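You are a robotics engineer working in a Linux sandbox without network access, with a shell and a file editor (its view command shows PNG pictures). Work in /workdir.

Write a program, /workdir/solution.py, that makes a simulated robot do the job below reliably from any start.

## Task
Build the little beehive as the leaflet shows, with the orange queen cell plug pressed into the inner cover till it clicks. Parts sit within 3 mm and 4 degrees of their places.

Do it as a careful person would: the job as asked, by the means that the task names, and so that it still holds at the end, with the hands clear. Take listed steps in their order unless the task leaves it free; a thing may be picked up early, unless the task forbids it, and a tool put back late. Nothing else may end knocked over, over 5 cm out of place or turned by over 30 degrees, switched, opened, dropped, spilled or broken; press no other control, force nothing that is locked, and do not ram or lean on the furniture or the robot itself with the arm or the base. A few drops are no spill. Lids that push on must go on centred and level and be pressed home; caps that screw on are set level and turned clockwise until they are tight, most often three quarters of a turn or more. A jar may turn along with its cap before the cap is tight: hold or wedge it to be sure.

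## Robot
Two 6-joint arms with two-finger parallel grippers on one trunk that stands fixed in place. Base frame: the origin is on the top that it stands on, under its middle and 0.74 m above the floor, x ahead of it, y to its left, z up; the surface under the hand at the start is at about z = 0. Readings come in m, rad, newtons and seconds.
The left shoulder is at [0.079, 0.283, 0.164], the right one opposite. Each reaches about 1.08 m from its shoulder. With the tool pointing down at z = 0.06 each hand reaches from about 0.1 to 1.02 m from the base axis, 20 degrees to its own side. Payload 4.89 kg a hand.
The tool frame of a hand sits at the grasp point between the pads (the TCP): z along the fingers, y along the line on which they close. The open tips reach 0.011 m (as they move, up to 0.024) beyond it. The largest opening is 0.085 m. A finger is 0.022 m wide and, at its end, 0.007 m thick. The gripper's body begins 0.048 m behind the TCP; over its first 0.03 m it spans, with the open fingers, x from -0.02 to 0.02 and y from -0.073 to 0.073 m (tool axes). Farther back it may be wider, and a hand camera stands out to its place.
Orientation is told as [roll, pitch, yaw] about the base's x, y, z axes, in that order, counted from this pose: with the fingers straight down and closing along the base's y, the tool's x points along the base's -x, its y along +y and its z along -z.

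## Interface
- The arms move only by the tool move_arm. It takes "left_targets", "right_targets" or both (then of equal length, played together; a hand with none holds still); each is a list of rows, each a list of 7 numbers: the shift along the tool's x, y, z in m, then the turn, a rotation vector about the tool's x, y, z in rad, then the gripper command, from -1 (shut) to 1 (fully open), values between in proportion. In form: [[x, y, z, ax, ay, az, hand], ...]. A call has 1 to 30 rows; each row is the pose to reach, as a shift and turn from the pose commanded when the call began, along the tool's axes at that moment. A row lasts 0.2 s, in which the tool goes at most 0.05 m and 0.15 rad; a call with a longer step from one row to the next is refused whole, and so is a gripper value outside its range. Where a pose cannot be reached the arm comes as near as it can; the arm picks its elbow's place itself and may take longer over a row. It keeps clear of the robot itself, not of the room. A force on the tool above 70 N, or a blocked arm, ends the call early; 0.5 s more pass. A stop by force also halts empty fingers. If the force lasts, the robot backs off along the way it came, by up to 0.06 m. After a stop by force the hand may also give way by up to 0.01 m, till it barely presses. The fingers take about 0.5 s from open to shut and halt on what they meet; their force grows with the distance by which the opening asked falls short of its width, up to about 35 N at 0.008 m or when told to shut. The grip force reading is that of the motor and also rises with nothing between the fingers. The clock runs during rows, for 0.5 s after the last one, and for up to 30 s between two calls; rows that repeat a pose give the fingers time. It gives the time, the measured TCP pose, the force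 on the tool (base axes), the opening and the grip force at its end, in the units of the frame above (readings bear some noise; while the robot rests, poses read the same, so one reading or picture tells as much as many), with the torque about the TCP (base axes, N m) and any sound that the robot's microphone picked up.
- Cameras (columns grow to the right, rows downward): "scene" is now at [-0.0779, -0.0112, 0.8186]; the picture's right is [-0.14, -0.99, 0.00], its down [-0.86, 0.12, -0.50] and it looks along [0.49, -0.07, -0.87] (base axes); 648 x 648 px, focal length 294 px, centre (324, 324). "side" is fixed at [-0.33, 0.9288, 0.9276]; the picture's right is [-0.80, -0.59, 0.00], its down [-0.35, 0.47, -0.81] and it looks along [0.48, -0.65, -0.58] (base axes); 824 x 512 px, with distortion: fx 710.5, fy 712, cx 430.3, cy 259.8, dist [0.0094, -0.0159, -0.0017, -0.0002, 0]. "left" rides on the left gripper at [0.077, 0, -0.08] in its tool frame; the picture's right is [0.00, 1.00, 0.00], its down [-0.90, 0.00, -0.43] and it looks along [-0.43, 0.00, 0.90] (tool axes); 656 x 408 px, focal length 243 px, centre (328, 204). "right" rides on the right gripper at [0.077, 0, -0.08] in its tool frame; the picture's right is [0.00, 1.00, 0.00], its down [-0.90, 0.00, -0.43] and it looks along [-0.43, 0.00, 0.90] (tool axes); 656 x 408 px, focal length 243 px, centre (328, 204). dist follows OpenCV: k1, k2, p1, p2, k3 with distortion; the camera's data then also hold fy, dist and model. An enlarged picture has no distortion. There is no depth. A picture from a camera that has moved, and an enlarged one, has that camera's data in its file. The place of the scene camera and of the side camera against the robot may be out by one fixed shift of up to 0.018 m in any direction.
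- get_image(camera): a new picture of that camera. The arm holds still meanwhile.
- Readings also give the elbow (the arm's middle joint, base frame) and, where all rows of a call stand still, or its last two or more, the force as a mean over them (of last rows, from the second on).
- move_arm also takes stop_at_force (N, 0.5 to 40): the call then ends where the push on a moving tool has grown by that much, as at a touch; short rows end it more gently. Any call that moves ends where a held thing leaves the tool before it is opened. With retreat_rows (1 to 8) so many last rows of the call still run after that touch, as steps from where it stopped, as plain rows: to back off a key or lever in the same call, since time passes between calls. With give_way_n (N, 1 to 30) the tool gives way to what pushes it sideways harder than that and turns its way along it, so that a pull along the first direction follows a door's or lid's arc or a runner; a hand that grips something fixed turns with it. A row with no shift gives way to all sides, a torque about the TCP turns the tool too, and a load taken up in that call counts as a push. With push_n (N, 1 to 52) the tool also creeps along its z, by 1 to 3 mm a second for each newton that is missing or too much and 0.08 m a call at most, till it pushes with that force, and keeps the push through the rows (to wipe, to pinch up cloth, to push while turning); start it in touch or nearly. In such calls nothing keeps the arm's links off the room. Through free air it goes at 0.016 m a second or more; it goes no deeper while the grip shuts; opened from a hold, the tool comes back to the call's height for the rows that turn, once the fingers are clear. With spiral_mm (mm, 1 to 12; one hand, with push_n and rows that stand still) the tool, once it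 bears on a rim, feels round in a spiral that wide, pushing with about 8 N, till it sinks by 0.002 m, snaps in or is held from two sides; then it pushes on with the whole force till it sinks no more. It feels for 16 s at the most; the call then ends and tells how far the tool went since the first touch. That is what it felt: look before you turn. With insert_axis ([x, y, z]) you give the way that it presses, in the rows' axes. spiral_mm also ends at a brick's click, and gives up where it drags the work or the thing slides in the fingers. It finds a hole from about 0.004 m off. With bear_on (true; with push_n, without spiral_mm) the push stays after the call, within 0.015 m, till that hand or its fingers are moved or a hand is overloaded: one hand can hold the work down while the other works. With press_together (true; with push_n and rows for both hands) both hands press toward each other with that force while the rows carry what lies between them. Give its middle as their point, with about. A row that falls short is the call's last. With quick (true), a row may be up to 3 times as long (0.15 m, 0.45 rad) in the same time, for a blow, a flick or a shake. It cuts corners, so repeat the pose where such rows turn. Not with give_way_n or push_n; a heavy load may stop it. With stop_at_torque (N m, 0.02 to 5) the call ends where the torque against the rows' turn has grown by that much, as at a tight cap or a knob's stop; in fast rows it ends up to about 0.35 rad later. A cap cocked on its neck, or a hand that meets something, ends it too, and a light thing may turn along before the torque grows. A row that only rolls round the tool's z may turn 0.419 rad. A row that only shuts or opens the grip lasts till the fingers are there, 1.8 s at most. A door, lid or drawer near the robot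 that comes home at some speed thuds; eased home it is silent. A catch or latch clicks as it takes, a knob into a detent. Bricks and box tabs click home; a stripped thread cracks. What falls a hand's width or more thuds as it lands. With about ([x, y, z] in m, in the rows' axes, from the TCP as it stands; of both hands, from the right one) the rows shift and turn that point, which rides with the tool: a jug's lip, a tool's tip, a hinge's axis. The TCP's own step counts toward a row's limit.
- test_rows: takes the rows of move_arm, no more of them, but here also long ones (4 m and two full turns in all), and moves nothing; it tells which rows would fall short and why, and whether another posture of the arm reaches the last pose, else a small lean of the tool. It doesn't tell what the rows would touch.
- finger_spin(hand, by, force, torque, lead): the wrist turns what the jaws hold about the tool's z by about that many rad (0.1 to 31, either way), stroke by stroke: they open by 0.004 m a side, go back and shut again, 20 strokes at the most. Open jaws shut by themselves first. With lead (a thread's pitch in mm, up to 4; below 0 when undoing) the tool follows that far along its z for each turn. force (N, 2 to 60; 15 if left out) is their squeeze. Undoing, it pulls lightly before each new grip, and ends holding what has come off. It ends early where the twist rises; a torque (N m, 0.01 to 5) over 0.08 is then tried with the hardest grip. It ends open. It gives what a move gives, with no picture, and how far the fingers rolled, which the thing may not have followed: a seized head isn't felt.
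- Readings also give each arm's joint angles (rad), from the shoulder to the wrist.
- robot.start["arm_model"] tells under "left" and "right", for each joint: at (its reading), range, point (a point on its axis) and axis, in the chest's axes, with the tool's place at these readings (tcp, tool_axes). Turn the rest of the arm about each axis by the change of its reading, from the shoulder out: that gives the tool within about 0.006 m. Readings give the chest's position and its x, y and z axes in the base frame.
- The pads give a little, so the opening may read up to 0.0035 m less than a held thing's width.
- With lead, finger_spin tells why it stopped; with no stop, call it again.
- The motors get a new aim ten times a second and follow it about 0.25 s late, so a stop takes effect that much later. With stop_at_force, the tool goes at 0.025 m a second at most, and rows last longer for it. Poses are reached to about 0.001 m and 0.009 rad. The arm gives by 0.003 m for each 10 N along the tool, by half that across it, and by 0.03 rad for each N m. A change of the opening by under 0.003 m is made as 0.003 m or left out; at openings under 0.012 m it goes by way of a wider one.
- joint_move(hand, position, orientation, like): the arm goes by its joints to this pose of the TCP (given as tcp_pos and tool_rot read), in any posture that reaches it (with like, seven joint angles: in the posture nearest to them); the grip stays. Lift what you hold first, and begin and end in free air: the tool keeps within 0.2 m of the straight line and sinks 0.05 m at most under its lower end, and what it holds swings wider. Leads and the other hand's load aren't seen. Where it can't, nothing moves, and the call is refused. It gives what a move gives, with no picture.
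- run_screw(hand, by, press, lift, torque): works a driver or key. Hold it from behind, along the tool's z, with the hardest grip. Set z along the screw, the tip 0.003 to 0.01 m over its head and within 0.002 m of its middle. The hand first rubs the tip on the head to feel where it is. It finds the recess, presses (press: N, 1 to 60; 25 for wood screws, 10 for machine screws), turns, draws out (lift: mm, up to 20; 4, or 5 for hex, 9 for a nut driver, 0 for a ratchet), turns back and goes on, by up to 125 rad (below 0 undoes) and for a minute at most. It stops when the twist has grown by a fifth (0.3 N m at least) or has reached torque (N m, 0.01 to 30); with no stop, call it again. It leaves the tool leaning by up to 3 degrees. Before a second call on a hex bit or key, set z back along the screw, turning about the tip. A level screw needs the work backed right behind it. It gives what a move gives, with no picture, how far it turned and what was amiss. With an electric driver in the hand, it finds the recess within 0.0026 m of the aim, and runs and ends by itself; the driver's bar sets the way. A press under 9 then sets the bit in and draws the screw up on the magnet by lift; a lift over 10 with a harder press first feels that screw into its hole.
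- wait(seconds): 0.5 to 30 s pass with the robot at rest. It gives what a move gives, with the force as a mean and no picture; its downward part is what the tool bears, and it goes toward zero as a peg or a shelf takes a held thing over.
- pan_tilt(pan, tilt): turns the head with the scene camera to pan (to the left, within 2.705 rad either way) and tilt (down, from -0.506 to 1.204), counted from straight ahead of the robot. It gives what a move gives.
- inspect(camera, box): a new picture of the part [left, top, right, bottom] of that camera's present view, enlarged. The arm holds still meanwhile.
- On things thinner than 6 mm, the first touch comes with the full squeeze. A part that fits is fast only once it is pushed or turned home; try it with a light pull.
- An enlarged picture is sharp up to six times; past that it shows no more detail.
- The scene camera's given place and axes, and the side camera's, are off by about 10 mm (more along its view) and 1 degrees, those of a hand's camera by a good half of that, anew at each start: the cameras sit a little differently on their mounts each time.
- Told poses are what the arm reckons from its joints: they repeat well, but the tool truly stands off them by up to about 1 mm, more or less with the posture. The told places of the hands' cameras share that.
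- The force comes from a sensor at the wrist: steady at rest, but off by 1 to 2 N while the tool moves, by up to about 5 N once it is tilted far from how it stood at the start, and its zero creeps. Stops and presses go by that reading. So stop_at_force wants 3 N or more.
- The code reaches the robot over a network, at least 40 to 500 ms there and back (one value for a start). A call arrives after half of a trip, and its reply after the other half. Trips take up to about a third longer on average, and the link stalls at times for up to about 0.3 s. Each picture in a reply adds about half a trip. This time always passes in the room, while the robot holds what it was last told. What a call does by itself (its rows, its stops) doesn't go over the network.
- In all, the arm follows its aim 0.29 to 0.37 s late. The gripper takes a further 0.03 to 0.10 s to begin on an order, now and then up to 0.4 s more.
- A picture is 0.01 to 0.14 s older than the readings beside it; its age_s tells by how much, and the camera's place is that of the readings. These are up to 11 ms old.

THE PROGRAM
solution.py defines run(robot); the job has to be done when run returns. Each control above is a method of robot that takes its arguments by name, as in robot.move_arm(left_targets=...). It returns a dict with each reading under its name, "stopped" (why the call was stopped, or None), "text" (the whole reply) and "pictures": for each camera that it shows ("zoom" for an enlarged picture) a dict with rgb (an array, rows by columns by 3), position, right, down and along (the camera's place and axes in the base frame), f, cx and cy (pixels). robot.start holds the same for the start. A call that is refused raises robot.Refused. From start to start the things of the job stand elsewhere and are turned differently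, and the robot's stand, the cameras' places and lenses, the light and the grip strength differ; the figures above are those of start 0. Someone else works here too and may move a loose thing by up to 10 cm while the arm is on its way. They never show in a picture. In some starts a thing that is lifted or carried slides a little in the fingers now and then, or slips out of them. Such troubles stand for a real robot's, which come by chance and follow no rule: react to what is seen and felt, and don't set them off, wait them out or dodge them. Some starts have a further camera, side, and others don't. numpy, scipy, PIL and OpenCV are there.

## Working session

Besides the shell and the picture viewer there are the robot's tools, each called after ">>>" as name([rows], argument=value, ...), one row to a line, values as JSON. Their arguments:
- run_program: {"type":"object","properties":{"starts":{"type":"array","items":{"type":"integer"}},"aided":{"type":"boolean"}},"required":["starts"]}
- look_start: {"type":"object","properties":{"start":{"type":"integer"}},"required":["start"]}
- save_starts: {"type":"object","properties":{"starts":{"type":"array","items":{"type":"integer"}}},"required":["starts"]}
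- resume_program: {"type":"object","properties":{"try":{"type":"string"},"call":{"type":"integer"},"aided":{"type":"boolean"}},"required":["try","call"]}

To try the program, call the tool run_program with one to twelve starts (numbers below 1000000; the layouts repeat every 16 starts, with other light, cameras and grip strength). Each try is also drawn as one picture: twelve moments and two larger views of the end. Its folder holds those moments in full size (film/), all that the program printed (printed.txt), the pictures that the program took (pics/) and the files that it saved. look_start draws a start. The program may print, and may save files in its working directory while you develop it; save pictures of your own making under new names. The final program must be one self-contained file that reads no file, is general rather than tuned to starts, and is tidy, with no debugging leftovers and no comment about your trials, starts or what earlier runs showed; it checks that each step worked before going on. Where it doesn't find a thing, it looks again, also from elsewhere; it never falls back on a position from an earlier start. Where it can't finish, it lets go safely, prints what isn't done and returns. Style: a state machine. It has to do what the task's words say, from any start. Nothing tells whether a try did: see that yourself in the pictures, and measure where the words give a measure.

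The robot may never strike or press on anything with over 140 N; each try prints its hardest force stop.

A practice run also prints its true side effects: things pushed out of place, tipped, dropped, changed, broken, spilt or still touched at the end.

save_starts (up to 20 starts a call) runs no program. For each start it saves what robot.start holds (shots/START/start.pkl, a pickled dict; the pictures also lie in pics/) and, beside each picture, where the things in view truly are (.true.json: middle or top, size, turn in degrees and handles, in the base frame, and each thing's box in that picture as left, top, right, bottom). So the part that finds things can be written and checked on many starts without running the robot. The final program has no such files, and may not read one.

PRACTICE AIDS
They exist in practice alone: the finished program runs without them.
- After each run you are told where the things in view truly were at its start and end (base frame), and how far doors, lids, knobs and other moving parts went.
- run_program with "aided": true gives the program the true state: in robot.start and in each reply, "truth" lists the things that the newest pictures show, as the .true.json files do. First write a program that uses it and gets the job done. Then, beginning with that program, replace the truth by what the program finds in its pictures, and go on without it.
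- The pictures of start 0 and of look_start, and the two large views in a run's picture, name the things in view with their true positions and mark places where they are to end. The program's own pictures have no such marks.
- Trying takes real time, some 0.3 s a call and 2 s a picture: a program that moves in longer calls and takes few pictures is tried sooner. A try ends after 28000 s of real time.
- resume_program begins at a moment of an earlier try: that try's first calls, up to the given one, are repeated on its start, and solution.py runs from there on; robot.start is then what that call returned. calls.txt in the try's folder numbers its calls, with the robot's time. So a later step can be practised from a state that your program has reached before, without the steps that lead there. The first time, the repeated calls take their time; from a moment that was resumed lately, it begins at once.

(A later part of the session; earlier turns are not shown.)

```bash
cd /workdir; ls; ls src dev tmp runs; wc -l src/*; cat src/10_geometry.py
```

```text
dev
mos.py
pics
runs
shots
show.py
solution.py
src
start0
tile.py
tmp
dev:
aided1.py
aided2.py
base0.py
dump.py
geo1.py
kit.py
lib.py
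log1.py
logshow.py
probe1.py
probe2.py
probe3.py
rec.py
vis0.py

runs:
002_start0
003_start0
005_start0
006_start0
006_start2
007_start10
007_start19
007_start26
007_start3
007_start35
007_start42
007_start51
007_start58
007_start67
007_start74
007_start83
007_start90
008_start3
009_start0
010_start3

src:
10_geometry.py
20_parts.py
30_body.py
40_views.py
45_search.py
50_room.py

tmp:
a.png
b.png
bev.py
c.png
cal.py
chk.py
cmd.py
col.py
col2.py
coldata.pkl
fa.txt
fb.txt
fix10.pkl
fix9.pkl
grip.py
lab.py
mos0.png
mos1.png
mos2.png
mos3.png
p10
p9
pfit.py
shotfits.pkl
t1.py
t2.py
t3.py
t4.py
  203 src/10_geometry.py
  105 src/20_parts.py
  129 src/30_body.py
  186 src/40_views.py
  237 src/45_search.py
  134 src/50_room.py
  994 total
import functools
import itertools
import math

import cv2
import numpy as np
from scipy.optimize import least_squares
from scipy.sparse.csgraph import dijkstra
from scipy.spatial import ConvexHull
from scipy.spatial.transform import Rotation

MM = 0.001
DEG = math.pi / 180
UP = np.array([0.0, 0.0, 1.0])


# ---------------------------------------------------------------- rigid poses (4 x 4 matrices)

def pose(position=(0, 0, 0), rotation=None):
    matrix = np.eye(4)
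    matrix[:3, 3] = position
    if rotation is not None:
        matrix[:3, :3] = rotation
    return matrix


def shift(x=0.0, y=0.0, z=0.0):
    return pose((x, y, z))


def turn(x=0.0, y=0.0, z=0.0):
    """The pose that turns by the rotation vector (x, y, z)."""
    return pose(rotation=Rotation.from_rotvec([x, y, z]).as_matrix())


def inverse(matrix):
    return pose(-matrix[:3, :3].T @ matrix[:3, 3], matrix[:3, :3].T)


def apply(matrix, points):
    return np.asarray(points) @ matrix[:3, :3].T + matrix[:3, 3]


def twist(matrix):
    """Shift and rotation vector of a pose, as six numbers."""
    return np.r_[matrix[:3, 3], Rotation.from_matrix(matrix[:3, :3]).as_rotvec()]


def between(start, end, stride, swing=0.13):
    """Poses in even steps on the straight way from one pose to another, without the first."""
    six = twist(inverse(start) @ end)
    count = max(1, math.ceil(np.linalg.norm(six[:3]) / stride), math.ceil(np.linalg.norm(six[3:]) / swing))
    return start @ from_twist(np.arange(1, count + 1)[:, None] / count * six)


def from_twist(six):
    """The pose for six such numbers, or a batch of poses for rows of them."""
    six = np.asarray(six, float)
    matrix = np.broadcast_to(np.eye(4), six.shape[:-1] + (4, 4)).copy()
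    matrix[..., :3, :3], matrix[..., :3, 3] = Rotation.from_rotvec(six[..., 3:]).as_matrix(), six[..., :3]
    return matrix


def apart(first, second):
    """Distance and angle between two poses."""
    six = twist(inverse(first) @ second)
    return float(np.linalg.norm(six[:3])), float(np.linalg.norm(six[3:]))


def yaw_of(matrix):
    return math.atan2(matrix[1, 0], matrix[0, 0])


def wrap(angle):
    return (angle + math.pi) % (2 * math.pi) - math.pi


def unit(vectors):
    vectors = np.asarray(vectors, float)
    return vectors / np.maximum(np.linalg.norm(vectors, axis=-1, keepdims=True), 1e-12)


# ---------------------------------------------------------------- shapes made of convex pieces

class Piece:
    """A convex solid of one colour, given by its corners in mm."""

    def __init__(self, colour, corners):
        self.colour = colour
        self.corners = np.unique(np.round(np.asarray(corners, float), 4), axis=0) * MM
        self.hull = ConvexHull(self.corners)
        self.planes = np.unique(np.round(self.hull.equations, 6), axis=0)
        self.low, self.high = self.corners.min(axis=0), self.corners.max(axis=0)

    def creases(self):
        """Each edge as its two ends and the normals of the two faces that meet there."""
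        hull = self.hull
        for i, (triangle, neighbours) in enumerate(zip(hull.simplices, hull.neighbors)):
            for k, j in enumerate(neighbours):
                if j > i and hull.equations[i, :3] @ hull.equations[j, :3] < 0.9999:
                    start, end = self.corners[np.delete(triangle, k)]
                    yield start, end, hull.equations[i, :3], hull.equations[j, :3]

    def depth(self, points):
        """How far points lie outside the piece (negative inside); a lower bound near corners."""
        return (points @ self.planes[:, :3].T + self.planes[:, 3]).max(axis=-1)

    def distance(self, points):
        """Like depth, but exact for a plain box."""
        beyond = np.maximum(self.low - points, points - self.high)
        to_box = np.linalg.norm(np.maximum(beyond, 0), axis=-1) + np.minimum(beyond.max(axis=-1), 0)
        return to_box if len(self.corners) == 8 and np.abs(self.planes[:, :3]).sum() < 6.01 else np.maximum(to_box, self.depth(points))

    def hides(self, eye, points, margin):
        at_eye = self.planes[:, :3] @ eye + self.planes[:, 3] - margin
        at_point = points @ self.planes[:, :3].T + self.planes[:, 3] - margin
        with np.errstate(divide='ignore', invalid='ignore'):
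            crossing = at_eye / (at_eye - at_point)
        missed = ((at_eye > 0) & (at_point > 0)).any(axis=1)
        enter = np.where((at_eye > 0) & (at_point <= 0), crossing, 0).max(axis=1)
        leave = np.where((at_eye <= 0) & (at_point > 0), crossing, 1).min(axis=1)
        return ~missed & (enter < leave)


def block(colour, xs, ys, zs, bevel_x=(0, 0), bevel_y=(0, 0), bevel_z=0):
    """A box whose upper edges may be bevelled."""
    corners = list(itertools.product(xs, ys, (zs[0], zs[1] - bevel_z)))
    top_xs = (xs[0] + np.sign(xs[1] - xs[0]) * bevel_x[0], xs[1] - np.sign(xs[1] - xs[0]) * bevel_x[1])
    top_ys = (ys[0] + np.sign(ys[1] - ys[0]) * bevel_y[0], ys[1] - np.sign(ys[1] - ys[0]) * bevel_y[1])
    return Piece(colour, corners + list(itertools.product(top_xs, top_ys, zs[1:])))


def round_piece(colour, profile, x=0.0):
    """An upright solid of revolution from (radius, height) pairs."""
    angles = np.arange(32) * math.pi / 16
    return Piece(colour, [(x + r * math.cos(a), r * math.sin(a), z) for r, z in profile for a in angles])


class Shape:
    """A rigid thing: its pieces, points along its edges and points on its faces."""

    def __init__(self, pieces, spacing=2.5):
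        self.pieces = pieces
        self.corners = np.vstack([piece.corners for piece in pieces])
        self.low, self.high = self.corners.min(axis=0), self.corners.max(axis=0)
        self.middle = (self.low + self.high) / 2
        self.box = block(None, *np.c_[self.low, self.high] / MM)
        self.radius = float(np.linalg.norm(self.high - self.middle))
        self._sample_edges(spacing * MM)
        self._sample_faces(2 * spacing * MM)

    def depth(self, points):
        return np.min([piece.depth(points) for piece in self.pieces], axis=0)

    def gaps(self, points, radii, near=0.05):
        """How far balls stay from the shape; a lower bound for those that are not near it."""
        gaps = self.box.distance(points) - radii
        close = gaps < near
        if close.any():
            gaps[close] = np.min([piece.distance(points[close]) for piece in self.pieces], axis=0) - radii[close]
        return gaps

    def _sample_edges(self, spacing):
        rows = []
        for piece in self.pieces:
            for start, end, first, second in piece.creases():
                length = np.linalg.norm(end - start)
                count = max(1, round(length / spacing))
                for part in (np.arange(count) + 0.5) / count:
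                    rows.append(np.r_[start + part * (end - start), (end - start) / length, first, second, length / count])
        rows = np.array(rows)
        points, first, second = rows[:, :3], rows[:, 6:9], rows[:, 9:12]
        bare = ((self.depth(points + 0.2 * MM * first - 0.1 * MM * second) > 0)
                & (self.depth(points + 0.2 * MM * second - 0.1 * MM * first) > 0))
        rows = np.random.default_rng(0).permutation(rows[bare])
        self.edge_points, self.edge_tangents, self.edge_lengths = rows[:, :3], rows[:, 3:6], rows[:, 12]
        self.edge_normals = rows[:, 6:12].reshape(-1, 2, 3)
        self.edge_sharp = np.einsum('ij,ij->i', rows[:, 6:9], rows[:, 9:12]) < 0.8

    def _sample_faces(self, spacing):
        random = np.random.default_rng(0)
        self.face_area = spacing ** 2
        points, normals, colours = [], [], []
        for piece in self.pieces:
            triangles = piece.corners[piece.hull.simplices]
            areas = np.linalg.norm(np.cross(triangles[:, 1] - triangles[:, 0],
                                            triangles[:, 2] - triangles[:, 0]), axis=1) / 2
            count = math.ceil(areas.sum() / self.face_area)
            chosen = np.searchsorted(np.cumsum(areas), (np.arange(count) + 0.5) / count * areas.sum())
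            points.append(np.einsum('ij,ijk->ik', random.dirichlet(np.ones(3), count), triangles[chosen]))
            normals.append(piece.hull.equations[chosen, :3])
            colours += [piece.colour] * count
        points, normals = np.vstack(points), np.vstack(normals)
        bare = random.permutation(np.flatnonzero(self.depth(points + 0.2 * MM * normals) > 0))
        self.face_points, self.face_normals = points[bare], normals[bare]
        self.face_colours = np.array(colours)[bare]

    def hides(self, eye, points, margin):
        """Which points the shape, grown by the margin, hides from the eye; all in the shape's frame."""
        hidden = self.box.hides(eye, points, margin)
        if hidden.any():
            hidden[hidden] = np.any([piece.hides(eye, points[hidden], margin) for piece in self.pieces], axis=0)
        return hidden
```

```bash
cd /workdir; cat src/20_parts.py; cat src/30_body.py
```

```text
# ---------------------------------------------------------------- the kit, in mm
# The hive's frame: origin under the middle of the floor, x to the right and y to the back for
# someone who faces the landing board. Each part's origin lies under its middle.

TABLE, PINE, WHITE, YELLOW, BLUE, GREEN, RED, ORANGE, DARK, OTHER_COLOUR = range(10)
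FLOOR_TOP, POST_TOP = 14, 136
BOARD_HEIGHT, NOTCH_FLOOR = 122, 100
NOTCHES = (-60, -20, 20, 60)
FRAME_HEIGHT, BAR_BOTTOM = 100, 88
COVER_TOP, KNOB_TOP, HOLE_X = 12, 28, -38
ROOF_TOP, HANDLE_TOP = 46, 68
PLUG_NECK, PLUG_TOP = 32, 42


def floor_shape():
    pieces = [block(PINE, (-115, 115), (-85, 85), (0, FLOOR_TOP)), block(YELLOW, (-50, 50), (-115, -85), (0, 10))]
    for sx, sy in itertools.product((-1, 1), repeat=2):
        for xs, ys, bevel_x, bevel_y in (((91, 109), (61, 79), (2, 0), (2, 0)),
                                         ((85, 91), (71.8, 79), (0, 0), (2, 0)),
                                         ((101.8, 109), (55, 61), (2, 0), (0, 0)),
                                         ((85, 92.2), (55, 62.2), (0, 2), (0, 2))):
            pieces.append(block(PINE, np.multiply(xs, sx), np.multiply(ys, sy), (FLOOR_TOP, POST_TOP), bevel_x, bevel_y, 5))
    return Shape(pieces)


def toothed_board_shape(colour, entrance):
    pieces = [block(colour, (-90, 90), (-4, 4), (10 * entrance, NOTCH_FLOOR))]
    pieces += [block(colour, (21 * side, 90 * side), (-4, 4), (0, 10)) for side in (-1, 1) if entrance]
    limits = [-90] + [x + side * 12 for x in NOTCHES for side in (-1, 1)] + [90]
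    for left, right in zip(limits[::2], limits[1::2]):
        bevels = (3 * (left > -90), 3 * (right < 90))
        pieces.append(block(colour, (left, right), (-4, 4), (NOTCH_FLOOR, BOARD_HEIGHT), bevels, bevel_z=6))
    return Shape(pieces)


def frame_shape():
    return Shape([block(PINE, (-11, 11), (-71, 71), (BAR_BOTTOM, FRAME_HEIGHT)),
                  block(PINE, (-8, 8), (-59, 59), (0, 8)),
                  block(YELLOW, (-2, 2), (-53, 53), (8, BAR_BOTTOM))]
                 + [block(PINE, (-8, 8), (53 * side, 59 * side), (8, BAR_BOTTOM)) for side in (-1, 1)])


def feeder_shape():
    return Shape([block(GREEN, (-11, 11), (-71, 71), (BAR_BOTTOM, FRAME_HEIGHT)),
                  block(GREEN, (-15, 15), (-58, 58), (0, 78))]
                 + [block(GREEN, (-6, 6), (49 * side, 57 * side), (78, BAR_BOTTOM)) for side in (-1, 1)])


def cover_shape():
    return Shape([block(PINE, (-83.5, 83.5), (-61.5, 61.5), (0, 6)),
                  block(PINE, (-109, 109), (-79, 79), (6, COVER_TOP)),
                  round_piece(DARK, ((11, COVER_TOP), (11, KNOB_TOP - 2), (9, KNOB_TOP))),
                  round_piece(DARK, ((6.5, COVER_TOP), (6.5, COVER_TOP + 0.25)), HOLE_X)])


def roof_shape():
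    return Shape([block(RED, (-121, 121), (-91, 91), (40, ROOF_TOP)), block(DARK, (-35, 35), (-9, 9), (ROOF_TOP, HANDLE_TOP))]
                 + [block(RED, (-119, 119), (83 * side, 89 * side), (0, 40)) for side in (-1, 1)]
                 + [block(RED, (113 * side, 119 * side), (-83, 83), (0, 40)) for side in (-1, 1)])


def plug_shape():
    return Shape([round_piece(ORANGE, ((11, PLUG_NECK), (11, PLUG_TOP))),
                  round_piece(ORANGE, ((6.3, 18), (6.3, PLUG_NECK))),
                  round_piece(OTHER_COLOUR, ((2, 0), (4, 4), (4.8, 18)))], spacing=1.0)


def leaflet_shape():
    return Shape([Piece(WHITE, [(x, y + back, z) for x in (-210, 210) for y, z in ((-96, 0), (56, 263)) for back in (0, 3)]),
                  Piece(OTHER_COLOUR, [(x, y, z) for x in (-205, 205) for y, z in ((-92, 0), (96, 0), (20, 193))])], spacing=6)


SHAPES = {
    'floor': floor_shape(),
    'vent board': toothed_board_shape(WHITE, entrance=False),
    'side board': Shape([block(BLUE, (-59.5, 59.5), (-4, 4), (0, BOARD_HEIGHT))]),
    'entrance board': toothed_board_shape(YELLOW, entrance=True),
    'frame': frame_shape(),
    'feeder': feeder_shape(),
    'cover': cover_shape(),
    'plug': plug_shape(),
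    'roof': roof_shape(),
    'leaflet': leaflet_shape(),
    'board rack': Shape([block(OTHER_COLOUR, (-55, 55), (-86, 86), (0, 26))], spacing=20),
    'frame rack': Shape([block(OTHER_COLOUR, (-66, 66), (-45, 45), (0, 22))], spacing=20),
    'cell block': Shape([block(OTHER_COLOUR, (-22, 22), (-22, 22), (0, 34)), round_piece(DARK, ((7, 34), (7, 34.25)))], spacing=1.5),
}
# For each kind: the colour that gives it away, and the height at which it stands when upright.
MARKS = {'floor': (PINE, 0), 'vent board': (WHITE, 8), 'side board': (BLUE, 8), 'entrance board': (YELLOW, 8),
         'frame': (PINE, 8), 'feeder': (GREEN, 0), 'cover': (PINE, 0), 'plug': (ORANGE, 0), 'roof': (RED, 0),
         'leaflet': (WHITE, 0), 'cell block': (DARK, 0)}
ALWAYS_LEVEL = ('floor', 'leaflet', 'cell block')


class Thing:
    """A thing of some kind and where it is believed to be."""

    def __init__(self, kind, where):
        self.kind, self.shape, self.where = kind, SHAPES[kind], where

    @property
    def middle(self):
        return apply(self.where, self.shape.middle)


# ---------------------------------------------------------------- the robot's body
# Joint vectors leave out the arm's dummy third joint. Functions take whole batches of them.

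SIDES = {'left': 1, 'right': -1}
OTHER = {'left': 'right', 'right': 'left'}
BASE_X, BASE_Y, SHOULDER_Z = 0.06, 0.42, 0.164
UPPER_ARM, FOREARM, WRIST_ASIDE, WRIST_AHEAD, TOOL_LENGTH = 0.425, 0.392, 0.134, 0.1, 0.242
JOINT_LOW = np.array([-2.2, -1.55, 0.3, -1.05, 0.35, -2.93])
JOINT_HIGH = np.array([1.5, 1.85, 2.7, 4.65, 2.79, 2.93])
JOINT_LEVER = np.array([0.6, 0.6, 0.45, 0.3, 0.3, 0.12])
WIDEST, PAD_LENGTH = 0.085, 0.0375
FINGERS_DOWN = pose(rotation=np.diag([-1.0, 1.0, -1.0]))
CAMERA = pose((0.077, 0, -0.08), np.array([[0, -0.9026, -0.4304], [1, 0, 0], [0, -0.4304, 0.9026]]))


def turns(axis, angles):
    """Poses that turn about one coordinate axis."""
    i, j = (axis + 1) % 3, (axis + 2) % 3
    matrices = np.tile(np.eye(4), (len(angles), 1, 1))
    matrices[:, i, i] = matrices[:, j, j] = np.cos(angles)
    matrices[:, j, i] = np.sin(angles)
    matrices[:, i, j] = -np.sin(angles)
    return matrices


def links(hand, joints):
    """The poses of an arm's six links; the last is the tool's."""
    side, q = SIDES[hand], np.atleast_2d(joints).T
    shoulder = shift(BASE_X, side * BASE_Y, SHOULDER_Z) @ turns(2, -side * q[0])
    upper = shoulder @ turns(1, q[1])
    fore = upper @ shift(z=UPPER_ARM) @ turns(1, q[2])
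    wrist = fore @ shift(z=FOREARM) @ turns(1, -q[3])
    flange = wrist @ shift(WRIST_AHEAD, -side * WRIST_ASIDE) @ turns(0, side * (q[4] - math.pi / 2))
    return shoulder, upper, fore, wrist, flange, flange @ turns(2, side * q[5]) @ shift(z=-TOOL_LENGTH) @ FINGERS_DOWN


def joints_for(hand, tools):
    """The elbow-up joints for tool poses; NaN where there are none."""
    side, tools = SIDES[hand], np.reshape(tools, (-1, 4, 4))
    x, y, z = (tools[:, :3, 3] - TOOL_LENGTH * tools[:, :3, 2] - (BASE_X, side * BASE_Y, SHOULDER_Z)).T
    with np.errstate(invalid='ignore'):
        ahead = np.sqrt(x * x + y * y - WRIST_ASIDE ** 2)
        pan = np.arctan2(y, x) + side * np.arctan2(WRIST_ASIDE, ahead)
        rest = turns(2, -pan) @ tools @ FINGERS_DOWN
        pitch = np.arctan2(rest[:, 0, 2], rest[:, 2, 2])
        roll, spin = -np.arcsin(rest[:, 1, 2]), np.arctan2(rest[:, 1, 0], rest[:, 1, 1])
        ahead, z = ahead - WRIST_AHEAD * np.cos(pitch), z + WRIST_AHEAD * np.sin(pitch)
        elbow = np.arccos((ahead ** 2 + z ** 2 - UPPER_ARM ** 2 - FOREARM ** 2) / (2 * UPPER_ARM * FOREARM))
        lift = np.arctan2(ahead, z) - np.arctan2(FOREARM * np.sin(elbow), UPPER_ARM + FOREARM * np.cos(elbow))
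        joints = np.c_[-side * pan, lift, elbow, lift + elbow - pitch, math.pi / 2 + side * roll, side * spin]
        joints[~((joints >= JOINT_LOW) & (joints <= JOINT_HIGH)).all(axis=1)] = np.nan
    return joints


def tip_of(opening):
    """How far the fingertips reach beyond the TCP."""
    return math.sqrt(0.0575 ** 2 - (opening / 2 - 0.0055) ** 2) - 0.033


def rod(start, end, radius, spacing=0.8):
    """Balls (x, y, z, radius) in a row."""
    count = math.ceil(np.linalg.norm(np.subtract(end, start)) / (spacing * radius)) + 1
    return np.c_[np.linspace(start, end, count), np.full(count, radius)]


MAST = np.vstack([rod((0, 0, 0), (0, 0, 0.06), 0.055), rod((-0.08, 0, 0.09), (0.045, 0, 0.09), 0.034),
                  rod((-0.005, 0, 0.11), (-0.165, 0, 0.82), 0.024)])


@functools.cache
def arm_balls(hand):
    """Balls that wrap each link but the tool, in that link's frame."""
    y = -SIDES[hand]
    return (np.vstack([rod((0, 0, -0.13), (0, 0, 0.02), 0.068), rod((0, 0.04 * y, 0), (0, 0.16 * y, 0), 0.064, 0.4)]),
            rod((0, 0.138 * y, 0), (0, 0.138 * y, 0.42), 0.058),
            np.vstack([rod((0, 0.01 * y, 0), (0, 0.15 * y, 0), 0.068), rod((0, 0.007 * y, 0.06), (0, 0.007 * y, 0.36), 0.048)]),
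            np.vstack([rod((0, -0.015 * y, 0), (0, 0.1 * y, 0), 0.048), rod((-0.015, 0.134 * y, 0), (0.07, 0.134 * y, 0), 0.048)]),
            rod((0, 0, 0.02), (0, 0, -0.09), 0.048))


@functools.cache
def hand_balls(opening_mm):
    """Balls that wrap the gripper and its camera, in the tool's frame."""
    half, tip = opening_mm * MM / 2, tip_of(opening_mm * MM)
    knuckle, joint = (0.056 + 0.15 * half, -0.064 - 0.5 * half), (half + 0.0255, tip - 0.051)
    balls = [rod((0, 0, -0.13), (0, 0, -0.1), 0.042), rod((-0.043, 0, -0.112), (-0.043, 0, -0.096), 0.019),
             rod((0.045, 0, -0.114), (0.081, 0, -0.098), 0.02)]
    for y in (-1, 1):
        balls.append(rod((0, y * (half + 0.007), tip - 0.012), (0, y * (half + 0.007), tip - 0.028), 0.0066, 1.3))
        balls.append(rod((-0.007, y * 0.009, -0.059), (0.007, y * 0.009, -0.059), 0.011, 1.5))
        for x in np.linspace(-0.0075, 0.0075, 3):
            balls.append(rod((x, y * (half + 0.0037), tip - 0.0032), (x, y * (half + 0.0037), tip - 0.034), 0.0037, 1.8))
        for x in (-0.007, 0.007):
            balls.append(rod((x, y * (half + 0.009), tip - 0.037), (x, y * joint[0], joint[1]), 0.007, 1.5))
            balls.append(rod((x, y * joint[0], joint[1] - 0.01), (x, y * knuckle[0], knuckle[1]), 0.009, 1.6))
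        for x in (-0.012, 0.012):
            balls.append(rod((x, y * (half + 0.0075), tip - 0.046), (x, y * 0.0132, -0.065), 0.008, 1.8))
    return np.vstack(balls)


def balls_at(frames, balls):
    """Balls carried by a batch of poses, as an array of batch x ball x (x, y, z, radius)."""
    placed = np.empty((len(frames), len(balls), 4))
    placed[..., :3] = balls[:, :3] @ frames[:, :3, :3].transpose(0, 2, 1) + frames[:, None, :3, 3]
    placed[..., 3] = balls[:, 3]
    return placed


def body_balls(hand, joints, opening):
    """One array of balls for each link of an arm."""
    return [balls_at(frames, balls) for frames, balls
            in zip(links(hand, joints), arm_balls(hand) + (hand_balls(round(opening / MM)),))]


def gap_between(first, second):
    """The least gap between two sets of balls, for each member of a batch."""
    squares = ((first[..., :3] ** 2).sum(axis=-1)[..., None] + (second[..., :3] ** 2).sum(axis=-1)[..., None, :]
               - 2 * first[..., :3] @ np.swapaxes(second[..., :3], -1, -2))
    return (np.sqrt(np.maximum(squares, 0)) - first[..., 3, None] - second[..., None, :, 3]).min(axis=(-1, -2))


def meets_balls(eye, rays, reach, balls):
    """Which rays from the eye meet a ball before they have gone so far."""
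    offsets = balls[:, :3] - eye
    along = np.float32(rays) @ np.float32(offsets.T)
    grazing = np.sqrt(np.float32(np.maximum(0, (offsets ** 2).sum(axis=1) - balls[:, 3] ** 2)))
    return ((along > grazing) & (along < np.reshape(reach, (-1, 1)))).any(axis=1)
```

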